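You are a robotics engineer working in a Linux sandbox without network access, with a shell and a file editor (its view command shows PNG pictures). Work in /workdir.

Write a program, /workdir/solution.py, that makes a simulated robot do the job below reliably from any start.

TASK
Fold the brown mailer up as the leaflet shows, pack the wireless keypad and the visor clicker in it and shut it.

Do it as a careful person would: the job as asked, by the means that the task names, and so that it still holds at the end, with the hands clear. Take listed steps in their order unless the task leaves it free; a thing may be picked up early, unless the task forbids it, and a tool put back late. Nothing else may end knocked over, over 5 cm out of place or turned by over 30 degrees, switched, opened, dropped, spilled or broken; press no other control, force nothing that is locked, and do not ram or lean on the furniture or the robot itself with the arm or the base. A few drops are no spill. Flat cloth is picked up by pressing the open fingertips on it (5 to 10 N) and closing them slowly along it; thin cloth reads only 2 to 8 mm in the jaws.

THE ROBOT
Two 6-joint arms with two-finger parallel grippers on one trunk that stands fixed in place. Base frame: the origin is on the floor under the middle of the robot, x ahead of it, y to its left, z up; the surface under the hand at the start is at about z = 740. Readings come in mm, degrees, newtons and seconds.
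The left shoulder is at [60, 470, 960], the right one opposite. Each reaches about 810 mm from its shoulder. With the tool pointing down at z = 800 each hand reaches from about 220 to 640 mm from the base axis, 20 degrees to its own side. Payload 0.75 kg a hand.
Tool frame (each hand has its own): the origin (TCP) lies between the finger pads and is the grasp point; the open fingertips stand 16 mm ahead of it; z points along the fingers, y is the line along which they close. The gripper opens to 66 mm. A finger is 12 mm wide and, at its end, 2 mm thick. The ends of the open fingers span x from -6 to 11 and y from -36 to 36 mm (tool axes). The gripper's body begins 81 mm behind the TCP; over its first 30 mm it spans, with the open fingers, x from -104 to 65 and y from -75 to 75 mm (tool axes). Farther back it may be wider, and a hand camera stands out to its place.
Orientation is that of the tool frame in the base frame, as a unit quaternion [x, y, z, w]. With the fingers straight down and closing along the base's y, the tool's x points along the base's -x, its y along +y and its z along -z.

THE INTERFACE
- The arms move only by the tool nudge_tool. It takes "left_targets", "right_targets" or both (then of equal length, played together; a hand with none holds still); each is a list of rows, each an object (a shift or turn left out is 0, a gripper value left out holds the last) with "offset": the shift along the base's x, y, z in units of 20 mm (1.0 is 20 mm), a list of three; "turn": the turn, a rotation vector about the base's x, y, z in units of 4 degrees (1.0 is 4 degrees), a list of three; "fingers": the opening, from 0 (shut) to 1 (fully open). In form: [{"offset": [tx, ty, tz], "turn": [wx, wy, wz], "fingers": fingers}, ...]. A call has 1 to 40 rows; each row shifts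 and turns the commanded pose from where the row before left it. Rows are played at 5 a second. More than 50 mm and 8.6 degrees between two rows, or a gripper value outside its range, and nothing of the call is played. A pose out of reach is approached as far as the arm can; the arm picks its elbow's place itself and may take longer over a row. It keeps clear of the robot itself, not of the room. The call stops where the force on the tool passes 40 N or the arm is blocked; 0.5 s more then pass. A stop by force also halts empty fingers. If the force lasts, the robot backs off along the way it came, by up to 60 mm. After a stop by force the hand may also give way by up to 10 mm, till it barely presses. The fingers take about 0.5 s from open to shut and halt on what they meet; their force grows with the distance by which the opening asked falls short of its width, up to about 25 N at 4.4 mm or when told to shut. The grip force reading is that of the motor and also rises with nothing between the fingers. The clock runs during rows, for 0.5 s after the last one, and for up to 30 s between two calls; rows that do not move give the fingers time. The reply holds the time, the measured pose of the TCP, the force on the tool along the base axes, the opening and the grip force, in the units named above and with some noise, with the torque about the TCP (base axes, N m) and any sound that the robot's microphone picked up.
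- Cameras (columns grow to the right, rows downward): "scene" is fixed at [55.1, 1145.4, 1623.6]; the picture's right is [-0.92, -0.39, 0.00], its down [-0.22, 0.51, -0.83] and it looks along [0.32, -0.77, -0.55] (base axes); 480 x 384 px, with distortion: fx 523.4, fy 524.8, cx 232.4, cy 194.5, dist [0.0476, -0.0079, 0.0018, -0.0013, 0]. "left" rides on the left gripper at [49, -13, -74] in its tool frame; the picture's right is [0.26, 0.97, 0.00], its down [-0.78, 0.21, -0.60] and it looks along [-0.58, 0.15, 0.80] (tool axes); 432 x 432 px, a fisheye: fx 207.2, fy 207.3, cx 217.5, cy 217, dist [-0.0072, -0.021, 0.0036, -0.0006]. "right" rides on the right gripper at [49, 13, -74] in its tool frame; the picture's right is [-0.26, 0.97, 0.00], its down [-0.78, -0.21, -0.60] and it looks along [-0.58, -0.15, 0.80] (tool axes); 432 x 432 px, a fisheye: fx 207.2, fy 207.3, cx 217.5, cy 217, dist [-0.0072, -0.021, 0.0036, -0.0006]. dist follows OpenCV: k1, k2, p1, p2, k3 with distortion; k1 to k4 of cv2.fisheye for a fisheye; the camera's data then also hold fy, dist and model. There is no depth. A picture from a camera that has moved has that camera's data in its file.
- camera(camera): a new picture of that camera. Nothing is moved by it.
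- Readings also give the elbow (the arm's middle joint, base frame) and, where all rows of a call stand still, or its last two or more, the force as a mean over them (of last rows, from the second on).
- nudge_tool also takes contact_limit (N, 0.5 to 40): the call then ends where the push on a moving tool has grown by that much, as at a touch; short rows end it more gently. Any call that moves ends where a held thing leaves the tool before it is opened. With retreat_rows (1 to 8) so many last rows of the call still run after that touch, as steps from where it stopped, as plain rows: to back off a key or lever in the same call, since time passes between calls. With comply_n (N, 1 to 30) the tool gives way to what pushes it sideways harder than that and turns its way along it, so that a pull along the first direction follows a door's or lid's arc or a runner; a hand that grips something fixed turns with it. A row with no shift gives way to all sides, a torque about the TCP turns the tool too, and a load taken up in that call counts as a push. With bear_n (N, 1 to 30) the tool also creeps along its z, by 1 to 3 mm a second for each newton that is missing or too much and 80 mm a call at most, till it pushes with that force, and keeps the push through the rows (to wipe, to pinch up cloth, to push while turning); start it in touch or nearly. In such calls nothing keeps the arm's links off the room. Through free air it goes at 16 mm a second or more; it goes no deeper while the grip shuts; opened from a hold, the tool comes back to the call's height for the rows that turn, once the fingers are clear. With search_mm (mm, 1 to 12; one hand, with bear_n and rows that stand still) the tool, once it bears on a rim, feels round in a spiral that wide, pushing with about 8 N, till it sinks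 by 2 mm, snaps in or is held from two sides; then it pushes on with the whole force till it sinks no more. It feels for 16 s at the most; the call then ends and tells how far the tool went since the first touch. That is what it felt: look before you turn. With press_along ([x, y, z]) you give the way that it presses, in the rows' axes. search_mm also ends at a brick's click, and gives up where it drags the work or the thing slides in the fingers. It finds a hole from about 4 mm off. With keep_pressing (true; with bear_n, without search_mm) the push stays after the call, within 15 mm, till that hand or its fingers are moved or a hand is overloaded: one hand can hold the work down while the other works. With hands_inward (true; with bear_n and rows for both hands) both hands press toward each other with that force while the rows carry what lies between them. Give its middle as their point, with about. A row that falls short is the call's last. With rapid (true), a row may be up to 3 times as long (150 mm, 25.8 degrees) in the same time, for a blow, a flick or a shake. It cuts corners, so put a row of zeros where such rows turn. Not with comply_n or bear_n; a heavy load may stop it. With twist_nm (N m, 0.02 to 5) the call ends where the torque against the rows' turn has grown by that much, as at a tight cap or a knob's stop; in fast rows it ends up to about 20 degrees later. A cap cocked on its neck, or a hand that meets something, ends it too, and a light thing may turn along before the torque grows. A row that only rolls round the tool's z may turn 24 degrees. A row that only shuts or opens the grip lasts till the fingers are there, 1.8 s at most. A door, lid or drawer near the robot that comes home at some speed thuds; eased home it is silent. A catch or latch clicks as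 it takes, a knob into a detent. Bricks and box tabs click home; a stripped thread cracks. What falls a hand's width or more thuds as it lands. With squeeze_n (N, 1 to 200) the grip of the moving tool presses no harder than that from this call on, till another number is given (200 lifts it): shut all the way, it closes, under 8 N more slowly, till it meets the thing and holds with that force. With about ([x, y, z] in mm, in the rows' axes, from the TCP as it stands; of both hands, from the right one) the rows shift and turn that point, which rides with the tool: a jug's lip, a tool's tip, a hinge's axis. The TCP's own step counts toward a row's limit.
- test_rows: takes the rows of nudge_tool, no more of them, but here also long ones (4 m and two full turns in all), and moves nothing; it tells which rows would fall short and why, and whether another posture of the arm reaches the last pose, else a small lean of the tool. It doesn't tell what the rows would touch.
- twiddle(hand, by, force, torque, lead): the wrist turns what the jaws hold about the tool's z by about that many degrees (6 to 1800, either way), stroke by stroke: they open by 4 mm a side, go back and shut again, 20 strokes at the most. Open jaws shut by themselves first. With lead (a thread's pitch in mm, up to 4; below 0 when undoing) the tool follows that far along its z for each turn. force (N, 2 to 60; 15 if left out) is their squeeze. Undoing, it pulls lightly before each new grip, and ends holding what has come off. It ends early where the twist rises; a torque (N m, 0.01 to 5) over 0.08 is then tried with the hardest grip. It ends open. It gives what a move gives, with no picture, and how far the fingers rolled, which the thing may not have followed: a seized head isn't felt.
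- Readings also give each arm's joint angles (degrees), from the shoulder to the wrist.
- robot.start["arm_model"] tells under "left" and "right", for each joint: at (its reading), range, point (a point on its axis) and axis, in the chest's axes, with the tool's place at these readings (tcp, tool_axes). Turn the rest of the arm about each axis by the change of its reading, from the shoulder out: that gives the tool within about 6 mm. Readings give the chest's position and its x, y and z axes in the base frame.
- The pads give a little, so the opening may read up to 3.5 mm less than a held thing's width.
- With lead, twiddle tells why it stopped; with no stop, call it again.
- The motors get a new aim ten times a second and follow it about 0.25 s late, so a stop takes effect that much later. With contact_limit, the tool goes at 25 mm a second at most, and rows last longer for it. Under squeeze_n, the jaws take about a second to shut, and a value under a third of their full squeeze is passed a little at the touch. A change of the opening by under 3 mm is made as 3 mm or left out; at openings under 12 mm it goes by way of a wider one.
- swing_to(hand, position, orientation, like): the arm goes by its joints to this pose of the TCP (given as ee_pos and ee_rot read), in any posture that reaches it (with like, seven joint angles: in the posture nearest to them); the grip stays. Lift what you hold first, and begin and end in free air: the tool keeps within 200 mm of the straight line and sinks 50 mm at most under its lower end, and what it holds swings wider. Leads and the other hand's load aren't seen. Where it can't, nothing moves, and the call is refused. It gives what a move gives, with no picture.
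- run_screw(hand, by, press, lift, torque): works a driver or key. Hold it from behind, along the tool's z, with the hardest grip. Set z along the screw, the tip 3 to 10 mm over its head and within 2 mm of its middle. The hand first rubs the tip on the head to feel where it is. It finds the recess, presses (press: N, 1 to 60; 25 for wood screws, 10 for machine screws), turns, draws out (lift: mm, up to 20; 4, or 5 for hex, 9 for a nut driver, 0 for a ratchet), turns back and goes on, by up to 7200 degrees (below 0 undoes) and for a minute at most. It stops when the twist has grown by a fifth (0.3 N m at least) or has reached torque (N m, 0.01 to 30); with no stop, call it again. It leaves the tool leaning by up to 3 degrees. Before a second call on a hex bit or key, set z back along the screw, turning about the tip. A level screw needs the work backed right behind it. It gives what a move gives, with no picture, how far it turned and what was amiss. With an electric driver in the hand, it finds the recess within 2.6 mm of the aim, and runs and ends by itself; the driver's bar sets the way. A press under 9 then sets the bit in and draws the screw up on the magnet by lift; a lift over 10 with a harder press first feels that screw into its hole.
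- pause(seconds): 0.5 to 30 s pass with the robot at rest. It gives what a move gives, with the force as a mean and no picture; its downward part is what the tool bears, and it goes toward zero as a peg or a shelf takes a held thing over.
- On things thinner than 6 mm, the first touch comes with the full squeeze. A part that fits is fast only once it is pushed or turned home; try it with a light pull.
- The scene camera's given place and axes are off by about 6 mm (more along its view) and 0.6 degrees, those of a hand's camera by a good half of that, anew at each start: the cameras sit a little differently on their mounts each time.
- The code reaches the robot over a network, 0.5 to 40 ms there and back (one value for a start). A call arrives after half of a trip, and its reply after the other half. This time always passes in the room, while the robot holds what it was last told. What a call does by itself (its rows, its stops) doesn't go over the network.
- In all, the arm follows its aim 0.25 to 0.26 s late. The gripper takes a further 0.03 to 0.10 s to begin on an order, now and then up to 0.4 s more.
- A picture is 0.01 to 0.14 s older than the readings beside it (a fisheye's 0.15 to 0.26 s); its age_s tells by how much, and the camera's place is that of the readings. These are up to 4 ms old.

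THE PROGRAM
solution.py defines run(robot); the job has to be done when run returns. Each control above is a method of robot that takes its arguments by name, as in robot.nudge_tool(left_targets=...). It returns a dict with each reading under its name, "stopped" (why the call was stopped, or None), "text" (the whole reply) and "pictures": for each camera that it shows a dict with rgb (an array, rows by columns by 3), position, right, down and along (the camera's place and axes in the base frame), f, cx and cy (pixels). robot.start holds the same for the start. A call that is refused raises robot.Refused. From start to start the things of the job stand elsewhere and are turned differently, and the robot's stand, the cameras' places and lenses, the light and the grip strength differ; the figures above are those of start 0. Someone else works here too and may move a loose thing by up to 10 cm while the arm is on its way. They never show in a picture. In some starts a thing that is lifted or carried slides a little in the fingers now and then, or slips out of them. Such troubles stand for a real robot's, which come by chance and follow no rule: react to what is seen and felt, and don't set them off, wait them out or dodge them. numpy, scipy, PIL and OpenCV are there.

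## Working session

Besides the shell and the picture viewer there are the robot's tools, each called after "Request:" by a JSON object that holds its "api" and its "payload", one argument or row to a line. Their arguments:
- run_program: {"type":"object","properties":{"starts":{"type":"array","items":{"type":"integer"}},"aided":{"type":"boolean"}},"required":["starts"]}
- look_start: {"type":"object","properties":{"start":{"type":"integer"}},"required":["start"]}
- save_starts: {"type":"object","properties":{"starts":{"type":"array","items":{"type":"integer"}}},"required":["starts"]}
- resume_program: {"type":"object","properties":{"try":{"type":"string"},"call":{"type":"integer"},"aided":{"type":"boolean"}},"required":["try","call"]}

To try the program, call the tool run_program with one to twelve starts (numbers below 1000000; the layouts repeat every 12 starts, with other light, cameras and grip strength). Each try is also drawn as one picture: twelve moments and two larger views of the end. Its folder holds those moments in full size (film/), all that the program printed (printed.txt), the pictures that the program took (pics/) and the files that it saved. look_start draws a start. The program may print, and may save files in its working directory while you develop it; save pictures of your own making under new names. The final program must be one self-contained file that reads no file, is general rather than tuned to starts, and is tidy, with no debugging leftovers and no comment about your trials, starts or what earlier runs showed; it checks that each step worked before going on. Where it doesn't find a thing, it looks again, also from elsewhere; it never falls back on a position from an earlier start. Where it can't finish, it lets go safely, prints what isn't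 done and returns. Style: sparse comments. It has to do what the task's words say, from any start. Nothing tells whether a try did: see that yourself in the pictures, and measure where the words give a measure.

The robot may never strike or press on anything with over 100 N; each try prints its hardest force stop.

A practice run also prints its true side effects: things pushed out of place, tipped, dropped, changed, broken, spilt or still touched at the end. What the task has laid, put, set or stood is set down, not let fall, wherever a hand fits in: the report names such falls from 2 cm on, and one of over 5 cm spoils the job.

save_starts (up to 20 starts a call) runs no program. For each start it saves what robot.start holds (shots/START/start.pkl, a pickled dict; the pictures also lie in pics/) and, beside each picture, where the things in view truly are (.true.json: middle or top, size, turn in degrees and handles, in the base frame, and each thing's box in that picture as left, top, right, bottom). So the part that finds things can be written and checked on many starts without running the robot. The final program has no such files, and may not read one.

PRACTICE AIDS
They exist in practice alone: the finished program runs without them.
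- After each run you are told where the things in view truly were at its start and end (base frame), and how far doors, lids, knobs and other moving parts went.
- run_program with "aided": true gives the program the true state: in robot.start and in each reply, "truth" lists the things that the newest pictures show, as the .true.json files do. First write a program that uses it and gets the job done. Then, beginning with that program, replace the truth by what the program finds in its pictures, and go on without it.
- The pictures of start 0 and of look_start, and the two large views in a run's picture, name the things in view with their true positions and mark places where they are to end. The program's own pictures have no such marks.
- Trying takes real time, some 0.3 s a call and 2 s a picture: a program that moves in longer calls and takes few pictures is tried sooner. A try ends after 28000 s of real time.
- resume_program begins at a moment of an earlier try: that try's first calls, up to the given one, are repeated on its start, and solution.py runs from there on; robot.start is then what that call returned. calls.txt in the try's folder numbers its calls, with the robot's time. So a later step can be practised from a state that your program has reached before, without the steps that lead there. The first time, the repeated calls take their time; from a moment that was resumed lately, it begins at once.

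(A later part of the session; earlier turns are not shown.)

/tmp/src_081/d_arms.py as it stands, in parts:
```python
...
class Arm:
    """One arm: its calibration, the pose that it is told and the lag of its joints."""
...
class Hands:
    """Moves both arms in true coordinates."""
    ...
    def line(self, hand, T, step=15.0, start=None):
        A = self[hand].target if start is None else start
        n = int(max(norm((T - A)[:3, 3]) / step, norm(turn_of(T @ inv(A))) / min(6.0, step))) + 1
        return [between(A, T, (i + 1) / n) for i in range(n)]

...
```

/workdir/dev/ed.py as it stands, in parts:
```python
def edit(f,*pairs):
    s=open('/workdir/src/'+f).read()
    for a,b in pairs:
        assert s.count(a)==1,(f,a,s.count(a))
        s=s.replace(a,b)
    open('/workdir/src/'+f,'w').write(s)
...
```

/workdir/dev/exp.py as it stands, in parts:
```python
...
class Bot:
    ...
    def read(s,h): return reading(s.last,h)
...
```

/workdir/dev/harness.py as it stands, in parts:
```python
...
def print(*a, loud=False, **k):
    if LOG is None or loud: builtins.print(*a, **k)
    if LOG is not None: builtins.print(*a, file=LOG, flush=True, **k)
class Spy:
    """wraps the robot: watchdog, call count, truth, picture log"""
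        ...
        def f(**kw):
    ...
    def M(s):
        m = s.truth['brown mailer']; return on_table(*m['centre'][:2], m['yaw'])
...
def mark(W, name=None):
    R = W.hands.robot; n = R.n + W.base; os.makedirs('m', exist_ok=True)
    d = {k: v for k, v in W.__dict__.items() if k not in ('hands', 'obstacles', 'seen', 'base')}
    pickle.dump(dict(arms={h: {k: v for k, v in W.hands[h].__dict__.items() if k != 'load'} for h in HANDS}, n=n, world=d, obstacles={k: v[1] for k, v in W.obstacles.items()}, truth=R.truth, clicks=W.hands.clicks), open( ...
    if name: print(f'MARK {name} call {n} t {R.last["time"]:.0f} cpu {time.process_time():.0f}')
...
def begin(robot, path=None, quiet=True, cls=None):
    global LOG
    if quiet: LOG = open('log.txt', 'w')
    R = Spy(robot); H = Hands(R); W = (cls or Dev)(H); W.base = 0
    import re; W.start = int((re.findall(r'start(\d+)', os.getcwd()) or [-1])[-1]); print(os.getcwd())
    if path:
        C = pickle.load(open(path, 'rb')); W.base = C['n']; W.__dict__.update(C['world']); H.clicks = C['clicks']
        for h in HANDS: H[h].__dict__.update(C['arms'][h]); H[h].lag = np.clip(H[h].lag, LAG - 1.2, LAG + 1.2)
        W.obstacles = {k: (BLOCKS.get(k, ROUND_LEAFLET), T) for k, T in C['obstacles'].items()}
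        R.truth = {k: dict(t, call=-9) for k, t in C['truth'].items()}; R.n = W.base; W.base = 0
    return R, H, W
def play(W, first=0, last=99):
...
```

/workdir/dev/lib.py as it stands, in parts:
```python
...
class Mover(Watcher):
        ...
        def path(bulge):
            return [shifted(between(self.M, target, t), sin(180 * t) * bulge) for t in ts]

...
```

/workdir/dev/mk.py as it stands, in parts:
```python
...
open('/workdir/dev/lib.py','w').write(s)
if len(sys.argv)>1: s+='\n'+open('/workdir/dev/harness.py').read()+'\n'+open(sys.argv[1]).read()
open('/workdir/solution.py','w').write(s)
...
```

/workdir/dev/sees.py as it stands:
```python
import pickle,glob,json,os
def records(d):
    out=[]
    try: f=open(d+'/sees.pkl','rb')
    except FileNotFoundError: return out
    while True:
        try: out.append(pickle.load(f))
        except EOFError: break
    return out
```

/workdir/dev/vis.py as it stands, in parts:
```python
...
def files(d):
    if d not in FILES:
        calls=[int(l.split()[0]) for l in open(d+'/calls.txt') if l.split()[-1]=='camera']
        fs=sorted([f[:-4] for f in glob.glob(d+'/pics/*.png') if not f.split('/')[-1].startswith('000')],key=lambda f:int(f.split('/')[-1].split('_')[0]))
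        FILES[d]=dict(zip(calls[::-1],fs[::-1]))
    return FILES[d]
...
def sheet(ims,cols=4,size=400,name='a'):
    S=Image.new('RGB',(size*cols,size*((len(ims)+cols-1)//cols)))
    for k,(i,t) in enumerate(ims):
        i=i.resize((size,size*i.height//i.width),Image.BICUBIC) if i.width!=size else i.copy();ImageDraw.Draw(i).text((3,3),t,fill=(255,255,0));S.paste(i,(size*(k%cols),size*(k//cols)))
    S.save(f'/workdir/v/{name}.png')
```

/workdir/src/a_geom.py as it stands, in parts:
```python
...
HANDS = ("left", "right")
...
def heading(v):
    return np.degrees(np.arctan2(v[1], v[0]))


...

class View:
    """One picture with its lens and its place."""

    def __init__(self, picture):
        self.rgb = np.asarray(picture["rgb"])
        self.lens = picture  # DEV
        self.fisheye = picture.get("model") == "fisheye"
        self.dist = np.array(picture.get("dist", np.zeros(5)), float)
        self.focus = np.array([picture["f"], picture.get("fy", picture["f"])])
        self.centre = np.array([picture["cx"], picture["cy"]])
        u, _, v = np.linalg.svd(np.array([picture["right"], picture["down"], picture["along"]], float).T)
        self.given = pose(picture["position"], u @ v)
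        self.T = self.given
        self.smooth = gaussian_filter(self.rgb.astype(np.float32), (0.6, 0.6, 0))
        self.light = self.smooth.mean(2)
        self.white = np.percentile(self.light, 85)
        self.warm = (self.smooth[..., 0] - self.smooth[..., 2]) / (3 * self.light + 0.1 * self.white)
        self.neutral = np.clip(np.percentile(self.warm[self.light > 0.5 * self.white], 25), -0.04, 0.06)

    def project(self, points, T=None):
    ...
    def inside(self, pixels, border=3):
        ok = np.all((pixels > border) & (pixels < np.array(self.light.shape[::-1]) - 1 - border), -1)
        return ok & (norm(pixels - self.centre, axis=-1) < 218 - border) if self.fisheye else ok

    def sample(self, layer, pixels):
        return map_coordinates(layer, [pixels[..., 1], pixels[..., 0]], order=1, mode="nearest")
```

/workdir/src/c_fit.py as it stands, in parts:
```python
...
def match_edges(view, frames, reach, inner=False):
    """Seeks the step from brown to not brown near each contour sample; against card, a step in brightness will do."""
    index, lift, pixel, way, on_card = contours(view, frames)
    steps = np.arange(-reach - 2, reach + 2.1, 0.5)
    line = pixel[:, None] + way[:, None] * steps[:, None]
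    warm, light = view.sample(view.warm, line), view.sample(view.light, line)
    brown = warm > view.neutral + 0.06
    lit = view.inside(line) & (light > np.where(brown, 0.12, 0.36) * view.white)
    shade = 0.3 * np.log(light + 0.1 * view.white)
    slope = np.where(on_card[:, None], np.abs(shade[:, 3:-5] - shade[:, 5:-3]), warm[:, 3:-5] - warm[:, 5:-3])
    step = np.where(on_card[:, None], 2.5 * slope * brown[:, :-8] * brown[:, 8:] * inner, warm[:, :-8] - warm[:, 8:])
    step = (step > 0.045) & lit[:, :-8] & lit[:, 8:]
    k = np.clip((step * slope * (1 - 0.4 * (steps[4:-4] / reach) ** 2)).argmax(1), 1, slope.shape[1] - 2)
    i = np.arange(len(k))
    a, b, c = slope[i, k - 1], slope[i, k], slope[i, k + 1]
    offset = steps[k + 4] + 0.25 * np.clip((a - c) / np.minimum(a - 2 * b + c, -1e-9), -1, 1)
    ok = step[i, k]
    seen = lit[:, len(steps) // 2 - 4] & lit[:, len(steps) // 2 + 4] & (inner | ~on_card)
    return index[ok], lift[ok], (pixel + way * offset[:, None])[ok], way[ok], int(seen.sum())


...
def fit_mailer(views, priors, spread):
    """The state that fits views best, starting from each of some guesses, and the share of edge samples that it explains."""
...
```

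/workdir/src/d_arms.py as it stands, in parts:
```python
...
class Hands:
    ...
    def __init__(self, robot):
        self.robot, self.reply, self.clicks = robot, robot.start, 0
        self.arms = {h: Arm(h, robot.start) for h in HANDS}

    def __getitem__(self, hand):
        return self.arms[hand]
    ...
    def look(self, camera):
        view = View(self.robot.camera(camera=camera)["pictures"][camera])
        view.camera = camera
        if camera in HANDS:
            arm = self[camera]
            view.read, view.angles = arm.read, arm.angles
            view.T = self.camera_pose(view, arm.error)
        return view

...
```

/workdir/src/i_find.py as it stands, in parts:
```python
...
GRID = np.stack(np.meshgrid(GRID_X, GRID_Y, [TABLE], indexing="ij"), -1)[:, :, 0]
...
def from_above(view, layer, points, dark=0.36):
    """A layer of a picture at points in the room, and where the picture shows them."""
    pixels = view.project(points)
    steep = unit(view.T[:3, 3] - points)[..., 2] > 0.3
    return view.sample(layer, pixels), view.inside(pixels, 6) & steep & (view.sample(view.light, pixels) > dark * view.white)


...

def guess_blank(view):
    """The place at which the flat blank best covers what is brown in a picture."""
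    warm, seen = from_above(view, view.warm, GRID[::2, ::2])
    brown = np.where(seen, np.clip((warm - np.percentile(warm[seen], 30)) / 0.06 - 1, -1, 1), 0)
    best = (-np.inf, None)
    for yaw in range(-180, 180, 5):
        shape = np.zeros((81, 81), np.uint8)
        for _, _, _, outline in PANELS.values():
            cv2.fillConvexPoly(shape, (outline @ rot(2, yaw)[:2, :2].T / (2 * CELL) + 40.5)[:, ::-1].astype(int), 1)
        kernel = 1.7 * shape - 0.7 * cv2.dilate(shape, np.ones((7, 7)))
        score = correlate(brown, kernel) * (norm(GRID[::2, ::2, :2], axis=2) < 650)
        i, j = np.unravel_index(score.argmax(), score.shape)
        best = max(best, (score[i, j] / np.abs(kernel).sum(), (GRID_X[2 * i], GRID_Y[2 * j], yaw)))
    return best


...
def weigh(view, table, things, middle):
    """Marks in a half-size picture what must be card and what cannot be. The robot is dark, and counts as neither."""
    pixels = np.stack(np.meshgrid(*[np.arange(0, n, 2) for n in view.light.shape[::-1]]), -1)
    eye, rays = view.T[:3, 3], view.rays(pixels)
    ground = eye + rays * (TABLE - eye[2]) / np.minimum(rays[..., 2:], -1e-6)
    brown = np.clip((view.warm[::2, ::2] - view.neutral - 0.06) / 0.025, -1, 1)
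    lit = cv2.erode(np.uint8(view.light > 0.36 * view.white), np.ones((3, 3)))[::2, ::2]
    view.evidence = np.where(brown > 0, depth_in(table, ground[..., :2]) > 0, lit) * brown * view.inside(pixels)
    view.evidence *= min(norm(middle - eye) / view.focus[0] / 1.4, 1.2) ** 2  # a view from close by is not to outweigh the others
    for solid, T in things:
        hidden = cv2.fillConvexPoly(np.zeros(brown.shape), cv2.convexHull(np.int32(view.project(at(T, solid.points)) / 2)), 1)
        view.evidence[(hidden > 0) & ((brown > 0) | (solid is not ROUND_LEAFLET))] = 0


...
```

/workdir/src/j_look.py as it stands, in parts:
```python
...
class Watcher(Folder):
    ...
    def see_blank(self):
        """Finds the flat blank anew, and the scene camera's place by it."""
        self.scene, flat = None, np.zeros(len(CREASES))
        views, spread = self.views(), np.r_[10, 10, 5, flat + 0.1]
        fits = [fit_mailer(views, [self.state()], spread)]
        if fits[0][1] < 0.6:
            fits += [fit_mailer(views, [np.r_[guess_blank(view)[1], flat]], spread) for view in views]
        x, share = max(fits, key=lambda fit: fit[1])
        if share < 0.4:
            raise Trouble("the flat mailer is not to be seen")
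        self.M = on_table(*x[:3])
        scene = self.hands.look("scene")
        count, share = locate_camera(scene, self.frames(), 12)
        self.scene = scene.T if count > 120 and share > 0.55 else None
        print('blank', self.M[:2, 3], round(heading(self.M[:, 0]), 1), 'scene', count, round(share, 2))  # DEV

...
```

```bash
cd /workdir; cp -r src /tmp/src_082; cut -c1-170 runs/082_start132/log.txt | head -60; echo; sed -n '/MARK 10/,$p' runs/082_start143/log.txt | cut -c1-190 | head -50; grep -h "Trying" runs/082_start13[4-6]/log.txt
```

```text
/workdir/runs/082_start132
calibrated [ 349.3   24.4 -118.4] 0.3 26
item clicker [ 427.9  339.  -137. ] 0.97
item keypad [ 547.4 -342.2   73.6] 0.81
MARK 0 call 72 t 129 cpu 18
spot [402. -22.] -93.0
blank [349.6  23.8] -118.3 scene 156 0.66
item clicker [ 427.7  338.7 -137.5] 0.98
item keypad [ 547.5 -342.3   73.3] 0.83
item keypad [ 545.9 -341.1   73.1] 0.94
aside keypad (542, -344, 90) (0, 0, 0)
blank [349.7  24. ] -118.3 scene 152 0.64
item clicker [ 427.8  338.6 -137.5] 0.98
item keypad [ 545.  -346.7   90.4] 0.87
slide [-125.    0.    3.] [100. 178.   3.] (0, 0)
  slid [array([ 1.7,  0.7, -0.4]), array([ 0.9, -2.3, -0.5])]
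blank [402.2 -19.1] -95.1 scene 143 0.7
item clicker [ 427.9  338.6 -137.4] 0.98
item keypad [ 545.1 -346.8   90.2] 0.9
slide [-125.    0.    3.] [125.   0.   3.] (0, 0)
  slid [array([-2.3, -0.5, -0.3]), array([-0.8, -0.7, -0.4])]
blank [402.6 -24.5] 87.2 scene 90 0.39
item clicker [ 428.   338.5 -137.4] 0.98
item keypad [ 545.4 -346.9   90.3] 0.89
Trying to bring the mailer within reach: the hands cannot slide the mailer
   ^ at 183 ['make_room', 'slide']
[186] failed: box=401,-25,-93 Ltop=1 | r tip [-271.3  -29.9  249.6] aim [-271.8  -28.4  250. ] F [ 0.3 -0.1 -3.5] w 65.8
spot [402. -22.] -93.0
blank [402.5 -24.6] 87.1 scene 90 0.39
item clicker [ 428.1  338.5 -137.4] 0.98
item keypad [ 545.1 -346.9   90.4] 0.88
Trying to bring the mailer within reach: the hands cannot slide the mailer
   ^ at 191 ['make_room', 'slide']
[194] failed:  | r tip [-271.2  -30.   249.6] aim [-271.7  -28.5  250. ] F [ 0.3 -0.1 -3.5] w 65.8
spot [402. -22.] -93.0
blank [402.5 -24.5] 87.1 scene 91 0.4
item clicker [ 428.1  338.5 -137.3] 0.98
item keypad [ 545.1 -347.    90.4] 0.9
Trying to bring the mailer within reach: the hands cannot slide the mailer
   ^ at 199 ['make_room', 'slide']
[202] failed:  | r tip [-271.3  -30.2  249.6] aim [-271.7  -28.7  250. ] F [ 0.3 -0.1 -3.5] w 65.8
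spot [402. -22.] -93.0
blank [402.7 -24.5] 87.2 scene 91 0.4
item clicker [ 428.1  338.7 -137.5] 0.98
item keypad [ 545.4 -347.1   90.2] 0.88
Trying to bring the mailer within reach: the hands cannot slide the mailer
   ^ at 207 ['make_room', 'slide']
[210] failed:  | r tip [-271.3  -29.7  249.6] aim [-271.8  -28.1  250. ] F [ 0.3 -0.1 -3.5] w 65.8
spot [402. -22.] -93.0
blank [402.8 -24.5] 87.2 scene 91 0.39
item clicker [ 428.1  338.6 -137.7] 0.98
item keypad [ 545.2 -347.2   90.3] 0.89
Trying to bring the mailer within reach: the hands cannot slide the mailer
   ^ at 215 ['make_room', 'slide']
[218] failed:  | r tip [-271.3  -29.6  249.6] aim [-271.8  -28.1  250. ] F [ 0.3 -0.1 -3.5] w 65.8
spot [402. -22.] -93.0
blank [402.6 -24.7] 87.1 scene 92 0.4
item clicker [ 428.1  338.6 -137.5] 0.98
item keypad [ 545.  -347.1   90.2] 0.88
Trying to bring the mailer within reach: the hands cannot slide the mailer

MARK 10 call 1835 t 3166 cpu 242
[1852] hold_box:  | saw lid=1 Lwing=4 0.62  
  choose left (-10, -10, -30) 0.2
[1860] wing: back=89 Lwing=146 lid=-4 | l tip [ 44.5  36.5 112.8] aim [ 43.7  33.8 111.1] F [ 7.7 -5.1  1.8] w 0.0
[1871] bend_wing: Lwing=88 lid=-2 | saw Lwing=12 lid=1 0.50  
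  choose left (-20, 0, -30) 6.9
[1883] wing: Lwing=146 lid=-3 | l tip [ 44.8  36.  113.3] aim [ 44.1  33.7 111.4] F [ 7.  -4.2  2.1] w 0.0
[1894] bend_wing: Lwing=88 lid=-2 | saw Lwing=0 lid=0 0.50  
  choose left (-20, 0, 0) -1.1
[1903] wing: box=331,-37,-90 Lwing=150 lid=-3 | l tip [ 44.3  39.1 113.6] aim [ 44.2  34.  111.6] F [ 4.2 -3.9  2.3] w 0.0
[1914] bend_wing: Lwing=90 lid=-2 Rinner=87 | saw Lwing=1 lid=-1 0.50  
Trying to fold the left wing: the left wing does not stay bent
   ^ at 1914 ['wing']
[1917] failed:  | l tip [225.8 -40.5 211.7] aim [225.9 -41.4 212. ] F [-3.9  5.2  0.9] w 66.1
[1923] recover: Rwing=0 | saw lid=-1 Lwing=1 0.55 OFF Lwing=1/90 
[1932] recover:  | saw lid=-1 Lwing=-3 0.62 OFF Lwing=-3/90 
  choose right ((0, 0), -1, 90, 180) 6.2
[1950] hold_box:  | saw lid=1 Lwing=0 0.54 OFF Lwing=0/90 FIT [-3.3 -3.5] 1.1
  choose left (-10, -10, -30) 2.0
[1961] wing: Lwing=144 | l tip [ 43.6  38.4 111.7] aim [ 43.7  34.1 111.2] F [ 7.6 -5.2  1.8] w 0.0
[1972] bend_wing: Lwing=90 | saw Lwing=-3 lid=1 0.48  
  choose left (-20, 0, 0) -1.0
[1981] wing: box=331,-36,-90 Lwing=145 lid=-3 | l tip [ 47.   36.2 111.2] aim [ 44.2  33.4 111.3] F [ 6.3 -4.4  2.8] w 0.0
[1992] bend_wing: Lwing=90 lid=-2 | saw Lwing=-3 lid=0 0.51  
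  choose left (-20, 0, 0) -1.5
[2000] wing: Lwing=146 lid=-3 | l tip [ 45.4  37.2 111. ] aim [ 44.2  33.8 111.5] F [ 7.  -4.9  3. ] w 0.0
[2011] bend_wing: Lwing=90 lid=-2 | saw Lwing=-3 lid=-1 0.51  
Trying to fold the left wing: the left wing does not stay bent
   ^ at 2011 ['wing']
[2014] failed:  | l tip [226.8 -42.4 211.5] aim [226.2 -44.8 212. ] F [-4.   5.2  0.4] w 66.1
[2020] recover:  | saw lid=0 Lwing=-1 0.56 OFF Lwing=-1/90 
[2028] recover:  | saw lid=-0 Lwing=-3 0.59 OFF Lwing=-3/90 
[2041] hold_box:  | saw lid=-0 Lwing=-2 0.59 OFF Lwing=-2/90 
  choose left (-20, 0, 0) -2.0
[2054] wing: Lwing=147 lid=-3 | l tip [ 45.7  35.8 110.4] aim [ 44.1  34.2 111.7] F [ 6.7 -3.7  2.9] w 0.0
[2065] bend_wing: Lwing=90 lid=-2 | saw Lwing=-3 lid=-0 0.51  
  choose left (-20, 0, 0) -2.4
[2077] wing: Lwing=147 lid=-3 | l tip [ 45.2  37.  112. ] aim [ 44.1  34.3 111.7] F [ 6.1 -3.9  2.5] w 0.0
[2088] bend_wing: Lwing=90 lid=-2 Rtop=92 | saw Lwing=21 lid=-0 0.48  
  choose left (-10, 0, -30) 5.5
[2097] wing: Lwing=146 lid=-3 | l tip [ 45.6  37.  112.6] aim [ 44.   34.5 111.7] F [ 4.4 -3.8  3. ] w 0.0
[2108] bend_wing: Lwing=90 lid=-2 | saw Lwing=-0 lid=-0 0.49  
Trying to fold the left wing: the left wing does not stay bent
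   ^ at 2108 ['wing']
[2111] failed:  | l tip [227.7 -39.6 210.6] aim [225.9 -42.8 212. ] F [-3.8  5.3  0.3] w 65.8
[2117] recover:  | saw lid=-0 Lwing=-0 0.56 OFF Lwing=-0/90 
[2126] recover:  | saw lid=-0 Lwing=-3 0.63 OFF Lwing=-3/90 
[2138] hold_box:  | saw lid=-0 Lwing=-3 0.56 OFF Lwing=-3/90 
  choose left (-20, 0, 0) -2.3
[2147] wing: box=332,-36,-90 Lwing=146 lid=-3 | l tip [ 46.8  37.3 111.4] aim [ 44.1  34.3 111.8] F [ 6.3 -4.   3.1] w 0.0
Trying to turn the right ears in: the right front ear does not stay in
Trying to bring the mailer within reach: a hand is blocked
Trying to raise the front wall: a hand is blocked
Trying to roll the right side wall in: the right side wall does not lock
```

```bash
cd /workdir; cat > /tmp/a.py <<'E'
import sys;sys.path.insert(0,'/workdir/dev')
from vis import *
ims=[]
for r,a,b in (('082_start132',174,183),('082_start143',1862,1871)):
    F=files('/workdir/runs/'+r)
    ims+=[(Image.open(F[n]+'.png').convert('RGB'),f'{r[-3:]} {n} '+F[n].split('_')[-1]) for n in sorted(F) if a<=n<=b][:4]
sheet(ims,4,400)
E
python3 /tmp/a.py; cat dev/rv.py | head -60; sed -n '1,/MARK 10/p' runs/082_start143/log.txt | grep -c . ; sed -n '1,/MARK 10/p' runs/082_start143/log.txt | grep -E "Trying|OFF|FIT|MARK|stays" | cut -c1-170 | head -60
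```

```text
# offline replay of see(): import and use replay(d, r)
import sys;sys.path.insert(0,'/workdir/dev')
from vis import *
import re
class Off(Job):
    def __init__(s): pass
    def park(s,*a): pass
    def views(s,closely=False):
        things=list(s.obstacles.values())+[(BLOCKS[n],s.M@p) for n,p in s.contents.items()]
        for v in s.V: weigh(v,s.table,things,s.M[:3,3])
        return s.V
def world(d,r,prev=None):
    C=pickle.load(open(f"{d}/m/{r['n']}.pkl",'rb'));W=Off();W.__dict__.update(C['world'])
    W.hands={h:type('A',(),dict(push=np.ones(3)))() for h in HANDS}
    W.M,W.angles,W.worker=r['M'],dict(r['angles']),r['worker'];W.contents=r['contents'];W.obstacles={k:(BLOCKS.get(k,ROUND_LEAFLET),T) for k,T in r['obstacles'].items()}
    W.V=views_of(d,r)
    if prev is not None: W.measured=dict(prev['got'][1])
    return W
def sees(d): return [r for r in records(d) if 'got' in r]
def truth(r): return r['stale']
134
Trying to find the things: the flat mailer is not to be seen
Trying to find the things: the flat mailer is not to be seen
Trying to find the things: the flat mailer is not to be seen
Trying to find the things: the flat mailer is not to be seen
Trying to find the things: the flat mailer is not to be seen
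MARK 0 call 937 t 1734 cpu 177
MARK 1 call 1051 t 1900 cpu 197
MARK 2 call 1108 t 1991 cpu 199
MARK 3 call 1173 t 2102 cpu 203
MARK 4 call 1223 t 2196 cpu 210
MARK 5 call 1280 t 2296 cpu 212
[1402] curl_side: Rbe=84 Rfe=88 Rinner=10 Router=51 Rtop=37 | saw Router=51 Rtop=22 Rinner=29 back=63 front=87 0.75 OFF Rtop=22/37 Rinner=29/10 
[1419] hold_upright: box=379,-39,-91 back=88 Lbe=78 Rbe=85 | saw back=88 Lbe=80 0.59 OFF Rinner=29/10 
[1448] side_wall: back=89 Rinner=98 | saw Router=92 Rtop=76 Rinner=113 0.56 OFF Rinner=113/98 
MARK 6 call 1476 t 2595 cpu 221
[1653] curl_side: Lbe=86 Lfe=86 Linner=5 Louter=50 Ltop=55 Rtop=93 | saw Louter=50 Ltop=15 Linner=1 back=88 front=88 0.61 OFF Ltop=15/55 
[1698] side_wall: back=90 Linner=98 | saw Louter=85 Ltop=70 Linner=116 0.62 OFF Linner=116/98 
MARK 7 call 1726 t 3003 cpu 232
MARK 8 call 1748 t 3041 cpu 233
MARK 9 call 1799 t 3114 cpu 237
MARK 10 call 1835 t 3166 cpu 242
```

View /workdir/v/a.png

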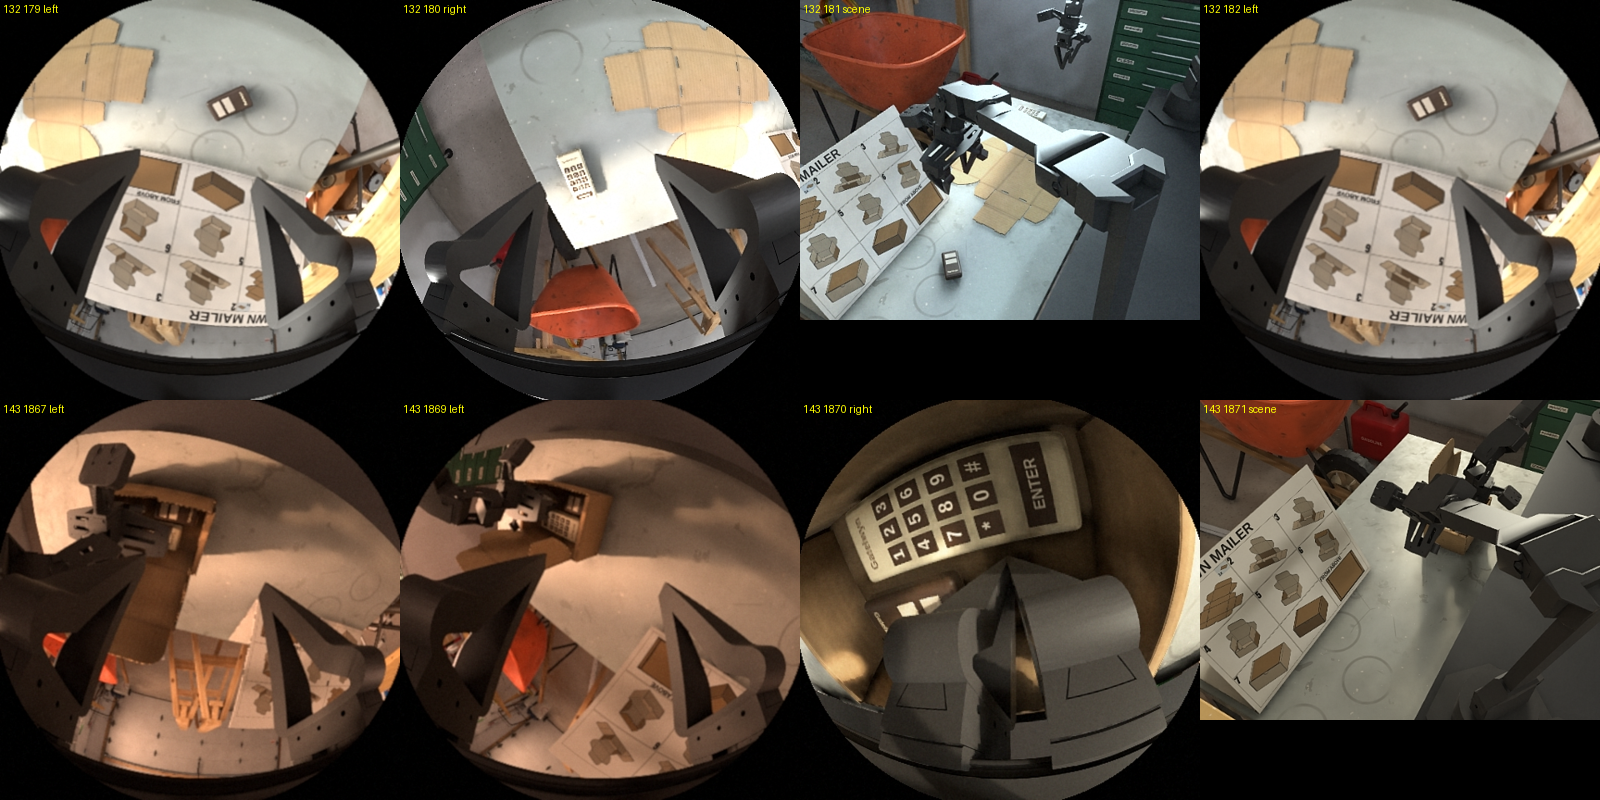

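```bash
cd /workdir; cat dev/vis.py | head -50; cat dev/reg.py; cat dev/cmp.py; cat > /tmp/a.py <<'E'
import sys;sys.path.insert(0,'/workdir/dev')
from vis import *
import glob
for d in sorted(glob.glob('/workdir/runs/079_*')+glob.glob('/workdir/runs/08[02]_*')):
    F=files(d);out=[]
    for cam in ('left','right','scene'):
        ns=[n for n in sorted(F) if F[n].endswith(cam) and n>0][:4];w=[];sat=[]
        for n in ns:
            rgb=np.asarray(Image.open(F[n]+'.png').convert('RGB')).astype(np.float32);l=rgb.mean(2);wh=np.percentile(l,85)
            warm=(rgb[...,0]-rgb[...,2])/(3*l+0.1*wh);w.append(np.percentile(warm[l>0.5*wh],25));sat.append((rgb[...,0]>250).mean())
        out.append(f'{np.median(w)*100:3.0f}±{np.ptp(w)*50:.0f} s{np.max(sat)*100:2.0f}')
    print(d[-3:],' '.join(out),end=' | ' if int(d[-3:])%3!=2 else '\n')
E
timeout 200 python3 /tmp/a.py
```

```text
import sys;sys.path.insert(0,'/workdir/dev')
exec(open('/workdir/dev/lib.py').read())
from sees import *
from PIL import Image,ImageDraw
import time
np.set_printoptions(precision=1, suppress=True, linewidth=200)
def ABBR(k): return k.replace('left ', 'L').replace('right ', 'R').replace('front ear', 'fe').replace('back ear', 'be')
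FILES={}
def files(d):
    if d not in FILES:
        calls=[int(l.split()[0]) for l in open(d+'/calls.txt') if l.split()[-1]=='camera']
        fs=sorted([f[:-4] for f in glob.glob(d+'/pics/*.png') if not f.split('/')[-1].startswith('000')],key=lambda f:int(f.split('/')[-1].split('_')[0]))
        FILES[d]=dict(zip(calls[::-1],fs[::-1]))
    return FILES[d]
def view_of(d,cam,n,T):
    f=files(d).get(n)
    if f is None or not f.endswith(cam): return None
    p=json.load(open(f+'.json'));p['rgb']=np.array(Image.open(f+'.png').convert('RGB'));v=View(p);v.T=T;v.camera=cam;v.n=n;return v
def views_of(d,r): return [v for v in (view_of(d,*x) for x in r['views']) if v is not None]
def draw(v,frames,col=(0,255,0),im=None,k=1):
    im=im or Image.fromarray(v.rgb).resize((v.rgb.shape[1]*k,v.rgb.shape[0]*k),Image.BICUBIC);D=ImageDraw.Draw(im)
    if frames:
        idx=np.arange(len(RIM_PANEL));P=rim_now(frames,idx,np.zeros(len(idx)));eye=v.T[:3,3];far=norm(P-eye,axis=1)
        t,_=cast(frames,eye,unit(P-eye),-1.0)
        for x,y in ((v.project(P)[t>far-4]+.5)*k-.5): D.point((x,y),fill=col)
    return im
def sheet(ims,cols=4,size=400,name='a'):
    S=Image.new('RGB',(size*cols,size*((len(ims)+cols-1)//cols)))
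    for k,(i,t) in enumerate(ims):
        i=i.resize((size,size*i.height//i.width),Image.BICUBIC) if i.width!=size else i.copy();ImageDraw.Draw(i).text((3,3),t,fill=(255,255,0));S.paste(i,(size*(k%cols),size*(k//cols)))
    S.save(f'/workdir/v/{name}.png')
# usage: reg.py name runs(comma) part nparts [tagregex] ; replays see() with the current lib and stores results
from rv import *
name,runs,part,n=sys.argv[1],sys.argv[2].split(','),int(sys.argv[3]),int(sys.argv[4]);pat=sys.argv[5] if len(sys.argv)>5 else '.'
ds=[d for run in runs for d in sorted(glob.glob(f'/workdir/runs/{int(run):03d}_start*'))][part::n];out={}
for d in ds:
    prev=None
    for r in sees(d):
        if re.search(pat,r['tag']) and r['trueM'] is not None:
            try: W=world(d,r,prev)
            except FileNotFoundError: continue
            if len(W.V)==len(r['views']):
                t=time.process_time()
                try: W.see(*[W.named(f) for f in r['free']],**r['kw']);err=False
                except Trouble: err=True
                out[d.split('/')[-1],r['n']]=dict(tag=r['tag'],free=r['free'],true=r['true'],stale=r['stale'],trueM=r['trueM'],M=W.M,angles=W.angles,old=r['got'],oldshare=r['share'],share=W.share,err=err,t=time.process_time()-t,prior=r['angles'])
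        prev=r
pickle.dump(out,open(f'/tmp/reg_{name}_{part}.pkl','wb'))
import sys,glob,pickle,numpy as np
def ABBR(k): return k.replace('left ', 'L').replace('right ', 'R').replace('front ear', 'fe').replace('back ear', 'be')
def load(n):
    o={}
    for f in glob.glob(f'/tmp/reg_{n}_*.pkl'): o.update(pickle.load(open(f,'rb')))
    return o
def errs(r,M,A):
    e={}
    for k,a in r['true'].items():
        if k not in r['free']: continue
        s=k.split()[-1]
        if s=='top': 
            j=k.replace('top','inner')
            if j in r['true']: e[k+'+']=A[k]+A[j]-a-r['true'][j]
        elif s!='inner': e[k]=A[k]-a
    D=np.linalg.inv(r['trueM'])@M;e['mm']=np.hypot(*D[:2,3]);e['yaw']=np.degrees(np.arctan2(D[1,0],D[0,0]))
    return e
lim=lambda k: {'mm':5,'yaw':2.5}.get(k,22 if k.endswith('+') else 15 if 'ear' in k else 8)
B=load(sys.argv[1]);A=load(sys.argv[2]) if len(sys.argv)>2 else None;S={};n=[0,0]
for key,r in sorted(B.items()):
    if A is not None and key not in A: continue
    a=errs(r,*(r['old'] if A is None else (A[key]['M'],A[key]['angles'])));b=errs(r,r['M'],r['angles'])
    for k in b: S.setdefault(k.replace('left ','').replace('right ',''),[]).append((a[k],b[k]))
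    bad=[k for k in b if max(abs(a[k]),abs(b[k]))>lim(k)]
    n[0]+=any(abs(a[k])>lim(k) for k in a);n[1]+=any(abs(b[k])>lim(k) for k in b)
    if any(abs(a[k]-b[k])>lim(k)/2 or abs(b[k])>2*lim(k) for k in bad): print(*key,r['tag'],' '.join(f'{ABBR(k)} {a[k]:.0f}->{b[k]:.0f}' for k in bad),f"{r['share']:.2f}")
print('bad',n,'of',len(B),'cpu',round(sum(r['t'] for r in B.values())))
for k,v in S.items(): v=np.abs(v);print(f'{k:10s} n={len(v):4d} median {np.median(v,0).round(1)} p95 {np.percentile(v,95,axis=0).round(1)} max {v.max(0).round(0)}')
108   3±0 s11   1±0 s 4   0±0 s 5 | 109   1±0 s 0   1±0 s 0   6±0 s 0 | 110  -2±0 s 3  -0±0 s 2  -3±0 s 3
111  -1±0 s 8   1±0 s 3   0±0 s 0 | 112   1±0 s16  -1±0 s 5   2±0 s 0 | 113   6±1 s28   3±0 s14   5±0 s 0
114   5±0 s12  -0±0 s 1   2±0 s10 | 115   3±0 s 1   4±0 s 0   2±0 s 1 | 116   1±0 s 2   1±0 s 1  -2±0 s 0
117  -4±0 s 9  -3±0 s 4  -5±0 s 0 | 118  -2±0 s 5  -3±0 s12  -4±0 s 0 | 119  -1±0 s 0   0±0 s 1  -1±0 s 1
120  -3±0 s 0  -2±0 s 0   2±0 s 0 | 121   1±0 s 5  -1±0 s 0   2±0 s 0 | 122  -1±0 s 6  -1±0 s 3   3±0 s 1
123  -4±0 s 0  -4±0 s 1  -2±0 s 0 | 124   3±0 s 8   1±0 s 1   3±0 s 1 | 125   2±0 s 2   0±0 s 2   3±0 s 1
126   0±0 s 7   2±0 s 0   3±0 s 0 | 127  -0±0 s11  -1±0 s 0   5±0 s 2 | 128  -6±0 s 0  -0±1 s 2   1±0 s 0
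129   2±0 s 7   3±0 s 5   2±0 s 4 | 130   4±0 s 9   4±0 s 3   3±0 s 0 | 131  -1±0 s 2   0±0 s 0   2±0 s 2
132   2±0 s 9   1±0 s 6  -4±0 s 0 | 133   2±0 s 8   0±0 s 1   1±0 s 1 | 134   1±1 s 0   1±1 s 0   4±0 s 0
135  -1±0 s 5  -2±0 s 0   0±0 s 0 | 136  -2±0 s 0  -3±0 s 0  -3±0 s 0 | 137  -0±0 s14   0±0 s 6   0±0 s 3
138  -1±0 s 0  -0±0 s 5   0±0 s 0 | 139   2±0 s 1   2±0 s13  -1±0 s 0 | 140   0±0 s 9   1±0 s11   0±0 s 6
141  -1±1 s 0  -2±0 s 1   2±0 s 4 | 142   2±0 s 5   0±0 s 1  -0±0 s 0 | 143  17±0 s 7   5±0 s 4   4±0 s 0
```

```bash
cd /workdir; cat > /tmp/e.py <<'E'
exec(open('dev/ed.py').read())
edit('a_geom.py',
("""class View:
    \"\"\"One picture with its lens and its place.\"\"\"

    def __init__(self, picture):
""","""def white_balance(picture):
    \"\"\"The gains that take a camera's colour cast off the grey things round the mailer.\"\"\"
    rgb = gaussian_filter(np.float32(picture["rgb"]), (1, 1, 0)) + 4
    light = rgb.mean(2)
    red, _, blue = rgb[(light > 0.4 * np.percentile(light, 85)) & (rgb.max(2) < 250)].T
    return np.float32(np.percentile(red / blue, 25) ** np.array([-0.5, 0, 0.5]))


class View:
    \"\"\"One picture with its lens and its place.\"\"\"

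    def __init__(self, picture, gains):
"""),
("""        self.smooth = gaussian_filter(self.rgb.astype(np.float32), (0.6, 0.6, 0))
""","""        self.smooth = gaussian_filter(np.minimum(self.rgb * gains / gains.min(), 255), (0.6, 0.6, 0))
"""),
("""25), -0.04, 0.06)
""","""25), -0.03, 0.04)
        self.glare = np.float32((self.smooth[..., 0] > 250) & (self.warm < self.neutral + 0.06))  # may be card, for all its colour tells
"""))
edit('d_arms.py',
("""        self.arms = {h: Arm(h, robot.start) for h in HANDS}
""","""        self.arms = {h: Arm(h, robot.start) for h in HANDS}
        self.gains = {camera: white_balance(picture) for camera, picture in robot.start["pictures"].items()}
"""),
("""["pictures"][camera])
""","""["pictures"][camera], self.gains[camera])
"""))
edit('c_fit.py',
("""    seen = lit[:, len(steps) // 2 - 4] & lit[:, len(steps) // 2 + 4] & (inner | ~on_card)
""","""    middle = len(steps) // 2
    seen = lit[:, middle - 4] & lit[:, middle + 4] & (inner | ~on_card) & (ok | (view.sample(view.glare, line[:, middle - 4]) < 0.5))
"""))
edit('i_find.py',
("""    brown = np.where(seen, np.clip((warm - np.percentile(warm[seen], 30)) / 0.06 - 1, -1, 1), 0)
""","""    brown = np.where(seen, np.clip((warm - np.percentile(warm[seen], 30)) / 0.06 - 1, -1, 1), 0)
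    brown *= 1 - 0.7 * from_above(view, view.glare, GRID[::2, ::2])[0]
"""),
("""* brown * view.inside(pixels)
""","""* brown * view.inside(pixels)
    view.evidence *= 1 - 0.7 * view.glare[::2, ::2]
"""))
edit('j_look.py',
("""            fits += [fit_mailer(views, [np.r_[guess_blank(view)[1], flat]], spread) for view in views]
""","""            guesses = [guess_blank(view, heading(self.M[:, 0]) + np.arange(-80, 81, 5))[1] for view in views]
            fits += [fit_mailer(views, [np.r_[guess, flat]], spread) for guess in guesses]
"""))
edit('i_find.py',("def guess_blank(view):","def guess_blank(view, yaws=range(-180, 180, 5)):"),("    for yaw in range(-180, 180, 5):\n        shape","    for yaw in yaws:\n        shape"))
s=open('dev/vis.py').read()
s=s.replace("v=View(p);","v=View(p,gains(d,cam)) if 'white_balance' in globals() else View(p);")
s=s.replace("def view_of(","""GAINS={}
def gains(d,cam):
    if (d,cam) not in GAINS: GAINS[d,cam]=white_balance(dict(rgb=np.array(Image.open(f'{d}/pics/000_{cam}.png').convert('RGB'))))
    return GAINS[d,cam]
def view_of(""")
open('dev/vis.py','w').write(s)
s=open('dev/harness.py').read()
s=s.replace("    R = Spy(robot); H = Hands(R);","""    if path:
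        from PIL import Image
        d = os.path.dirname(os.path.dirname(path))
        pics = {c: dict(rgb=np.array(Image.open(f'{d}/pics/000_{c}.png').convert('RGB'))) for c in ('left', 'right', 'scene') if os.path.exists(f'{d}/pics/000_{c}.png')}
        robot.start['pictures'] = pics
    R = Spy(robot); H = Hands(R);""")
open('dev/harness.py','w').write(s)
E
python3 /tmp/e.py; ls runs/082_start143/pics | head -4; ls runs/081_start123/pics | head -4; grep -n "View(" dev/*.py | cut -c1-80 | head -20; python3 dev/mk.py; cat > /tmp/a.py <<'E'
import sys;sys.path.insert(0,'/workdir/dev')
from vis import *
for d in sorted(glob.glob('/workdir/runs/079_*')+glob.glob('/workdir/runs/08[02]_*')):
    F=files(d);out=[]
    for cam in ('left','right','scene'):
        w=[]
        for n in [n for n in sorted(F) if F[n].endswith(cam) and n>0][:4]:
            v=view_of(d,cam,n,np.eye(4));w.append(np.percentile(v.warm[v.light>0.5*v.white],25))
        out.append(f'{gains(d,cam)[2]:.2f}:{np.median(w)*100:2.0f}')
    print(d[-3:],' '.join(out),end=' | ' if int(d[-3:])%4!=3 else '\n')
E
timeout 200 python3 /tmp/a.py
```

```text
000_left.json
000_left.png
000_right.json
000_right.png
1006_left.json
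1006_left.png
1024_left.json
1024_left.png
dev/g1.py:8:    v=View(lens);v.T=Tc
dev/g2.py:9:    v=View(lens);v.T=Tc
dev/lib.py:684:        view = View(self.robot.camera(camera=camera)["pictures"][
dev/sv.py:9:        v=View(d['lens']);v.camera=d['camera'];v.read=d['read'];v.an
dev/top.py:14:    S=pickle.load(open(f'/workdir/shots/{i}/start.pkl','rb'));v=Vi
dev/vis.py:22:    p=json.load(open(f+'.json'));p['rgb']=np.array(Image.open(f+'.
108 1.05: 0 1.01: 0 1.00: 0 | 109 1.06:-3 1.02:-0 1.09: 0 | 110 1.01:-3 0.99: 0 0.96:-0 | 111 1.02:-2 1.01:-0 0.99: 0
112 1.01:-0 0.97: 0 1.03: 0 | 113 1.12:-0 1.05:-0 1.09:-0 | 114 1.08: 0 1.00: 0 1.03: 0 | 115 1.05: 0 1.06:-0 1.02: 0
116 1.01: 0 1.02: 1 0.97:-0 | 117 0.94:-0 0.95: 0 0.93:-0 | 118 0.97: 0 0.96: 0 0.94: 0 | 119 0.99:-0 1.00: 0 0.98: 0
120 0.96: 0 0.97: 0 1.02: 0 | 121 1.07:-3 0.98: 0 1.02: 1 | 122 1.04:-3 0.98:-0 1.04: 0 | 123 0.93: 0 0.94: 0 0.97: 0
124 1.04: 0 1.01: 0 1.04: 0 | 125 1.04: 0 1.00: 0 1.05: 0 | 126 0.99: 0 1.04: 0 1.05: 0 | 127 1.00:-0 1.00:-1 1.08: 0
128 0.92:-0 0.99: 0 1.01:-0 | 129 1.03:-0 1.04:-0 1.03: 0 | 130 1.10:-2 1.06: 0 1.05: 0 | 131 0.98:-0 1.00: 0 1.03: 0
132 1.03:-0 1.00: 0 0.94:-0 | 133 1.08:-2 1.00: 0 1.01: 0 | 134 1.03:-1 1.01:-0 1.07:-0 | 135 0.99: 0 0.98:-0 1.00: 0
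136 0.97:-0 0.95: 0 0.96:-0 | 137 0.99: 0 1.00: 0 1.00: 0 | 138 0.99:-0 0.99: 0 1.00: 0 | 139 1.03:-0 1.03: 0 0.99:-0
140 1.01: 0 1.01: 0 1.00: 0 | 141 0.99:-1 0.97:-0 1.03: 0 | 142 1.09:-3 1.00: 0 1.00: 0 | 143 1.30: 0 1.08:-0 1.07:-0
```

```bash
cd /workdir; cat > /tmp/e.py <<'E'
exec(open('dev/ed.py').read())
edit('d_arms.py',
("""        self.gains = {camera: white_balance(picture) for camera, picture in robot.start["pictures"].items()}
""","""        self.gains = {}  # each camera's white balance, taken from its first picture
"""),
("""        view = View(self.robot.camera(camera=camera)["pictures"][camera], self.gains[camera])
""","""        picture = self.robot.camera(camera=camera)["pictures"][camera]
        if camera not in self.gains:
            self.gains[camera] = white_balance(picture)
        view = View(picture, self.gains[camera])
"""))
s=open('dev/vis.py').read()
s=s.replace("Image.open(f'{d}/pics/000_{cam}.png')","Image.open(next(f for n,f in sorted(files(d).items()) if f.endswith(cam))+'.png')")
open('dev/vis.py','w').write(s)
s=open('dev/harness.py').read()
i=s.index("    if path:\n        from PIL");j=s.index("    R = Spy(robot); H = Hands(R);")
s=s[:i]+s[j:]
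s=s.replace("        R.truth = {k: dict(t, call=-9)","""        from PIL import Image; import glob
        d = os.path.dirname(os.path.dirname(path))
        for c in ('left', 'right', 'scene'):
            fs = sorted((int(os.path.basename(f).split('_')[0]), f) for f in glob.glob(f'{d}/pics/*_{c}.png') if '/000_' not in f)
            if 'gains' in C: H.gains = C['gains']
            elif fs: H.gains[c] = white_balance(dict(rgb=np.array(Image.open(fs[0][1]).convert('RGB'))))
        R.truth = {k: dict(t, call=-9)""")
s=s.replace("clicks=W.hands.clicks)","clicks=W.hands.clicks, gains=W.hands.gains)")
open('dev/harness.py','w').write(s)
E
python3 /tmp/e.py; python3 dev/mk.py; timeout 200 python3 /tmp/a.py; (timeout 1500 python3 dev/reg.py wb 79,80,82 0 2 >/tmp/r0.txt 2>&1 &) ; (timeout 1500 python3 dev/reg.py wb 79,80,82 1 2 >/tmp/r1.txt 2>&1 &) ; sed -n 1,40p runs/082_start143/log.txt | cut -c1-100 | grep calib | tr '\n' ';'; grep -n "^class\|def see_blank\|View\|def look" dev/dry.py
```

```text
108 1.05: 0 1.01: 0 1.00: 0 | 109 1.01: 0 1.02:-0 1.09: 0 | 110 0.96: 0 1.00:-0 0.95:-0 | 111 0.98: 0 1.02:-0 0.99: 0
112 1.01: 0 0.98: 0 1.03: 0 | 113 1.11:-0 1.05: 0 1.09:-0 | 114 1.08: 0 0.99: 0 1.03: 0 | 115 1.05: 0 1.05: 0 1.02: 0
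116 1.01: 0 1.02: 0 0.97:-0 | 117 0.94: 0 0.95:-0 0.93:-0 | 118 0.97: 0 0.96:-0 0.94:-0 | 119 0.99: 0 1.00:-0 0.98: 0
120 0.96: 0 0.97: 0 1.02: 0 | 121 1.02: 0 0.99:-0 1.02: 1 | 122 0.98: 0 0.98:-0 1.05:-0 | 123 0.93: 0 0.94:-0 0.97: 0
124 1.04: 0 1.01: 0 1.04: 0 | 125 1.04: 0 1.00: 0 1.05: 0 | 126 0.99: 0 1.03: 0 1.05: 0 | 127 1.00:-0 0.98: 0 1.07: 0
128 0.92:-0 1.00:-0 1.02:-0 | 129 1.03:-0 1.04: 0 1.03: 0 | 130 1.05: 0 1.06:-0 1.04: 0 | 131 0.98: 0 1.00: 0 1.03: 0
132 1.03: 0 1.01: 0 0.93:-0 | 133 1.03: 0 1.00:-0 1.01: 0 | 134 1.02: 0 1.02:-0 1.07:-0 | 135 0.99: 0 0.98:-0 1.00: 0
136 0.97: 0 0.95: 0 0.96:-0 | 137 0.99: 0 1.00: 0 1.00: 0 | 138 0.99: 0 0.99: 0 1.00: 0 | 139 1.03: 0 1.03: 0 0.98:-0
140 1.01: 0 1.02: 0 1.00: 0 | 141 0.98:-0 0.97:-0 1.02: 0 | 142 1.03: 0 1.00:-0 0.99: 0 | 143 1.29: 0 1.08:-0 1.06: 0
calibrated [240.8 118.4 -87.8] 0.4 26;calibrated [238.2 117.5 -88.3] 0.41 26;calibrated [241.4 119.4 -87.8] 0.29 26;calibrated [240.4 119.  -88. ] 0.32 26;calibrated [242.5 118.9 -87.9] 0.31 26;calibrated [240.8 118.7 -87.9] 0.29 26;calibrated [241.  117.5 -87.9] 0.46 26;calibrated [239.7 118.9 -88.1] 0.38 26;calibrated [241.3 117.8 -87.9] 0.4 26;calibrated [239.6 117.7 -88.1] 0.4 26;calibrated [241.9 118.9 -88. ] 0.3 26;calibrated [240.9 118.1 -88. ] 0.37 26;5:class Bot:
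39:def look(s,c): s.robot.pics+=1;return None
48:class Dry(Job):
52:    def see_blank(s): s.hands.robot.pics+=4
```

Request:
{"api": "save_starts", "payload": {
  "starts": [200,201,202,203,204,205,206,207,208,209,210,211,212,213,214,215,216,217,218,219]
}}

```text
shots/200: start.pkl, pics/000_scene.true.json, pics/000_right.true.json, pics/000_left.true.json
shots/201: start.pkl, pics/000_scene.true.json, pics/000_right.true.json, pics/000_left.true.json
shots/202: start.pkl, pics/000_scene.true.json, pics/000_right.true.json, pics/000_left.true.json
shots/203: start.pkl, pics/000_scene.true.json, pics/000_right.true.json, pics/000_left.true.json
shots/204: start.pkl, pics/000_scene.true.json, pics/000_right.true.json, pics/000_left.true.json
shots/205: start.pkl, pics/000_scene.true.json, pics/000_right.true.json, pics/000_left.true.json
shots/206: start.pkl, pics/000_scene.true.json, pics/000_right.true.json, pics/000_left.true.json
shots/207: start.pkl, pics/000_scene.true.json, pics/000_right.true.json, pics/000_left.true.json
shots/208: start.pkl, pics/000_scene.true.json, pics/000_right.true.json, pics/000_left.true.json
shots/209: start.pkl, pics/000_scene.true.json, pics/000_right.true.json, pics/000_left.true.json
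shots/210: start.pkl, pics/000_scene.true.json, pics/000_right.true.json, pics/000_left.true.json
shots/211: start.pkl, pics/000_scene.true.json, pics/000_right.true.json, pics/000_left.true.json
shots/212: start.pkl, pics/000_scene.true.json, pics/000_right.true.json, pics/000_left.true.json
shots/213: start.pkl, pics/000_scene.true.json, pics/000_right.true.json, pics/000_left.true.json
shots/214: start.pkl, pics/000_scene.true.json, pics/000_right.true.json, pics/000_left.true.json
shots/215: start.pkl, pics/000_scene.true.json, pics/000_right.true.json, pics/000_left.true.json
shots/216: start.pkl, pics/000_scene.true.json, pics/000_right.true.json, pics/000_left.true.json
shots/217: start.pkl, pics/000_scene.true.json, pics/000_right.true.json, pics/000_left.true.json
shots/218: start.pkl, pics/000_scene.true.json, pics/000_right.true.json, pics/000_left.true.json
shots/219: start.pkl, pics/000_scene.true.json, pics/000_right.true.json, pics/000_left.true.json
```

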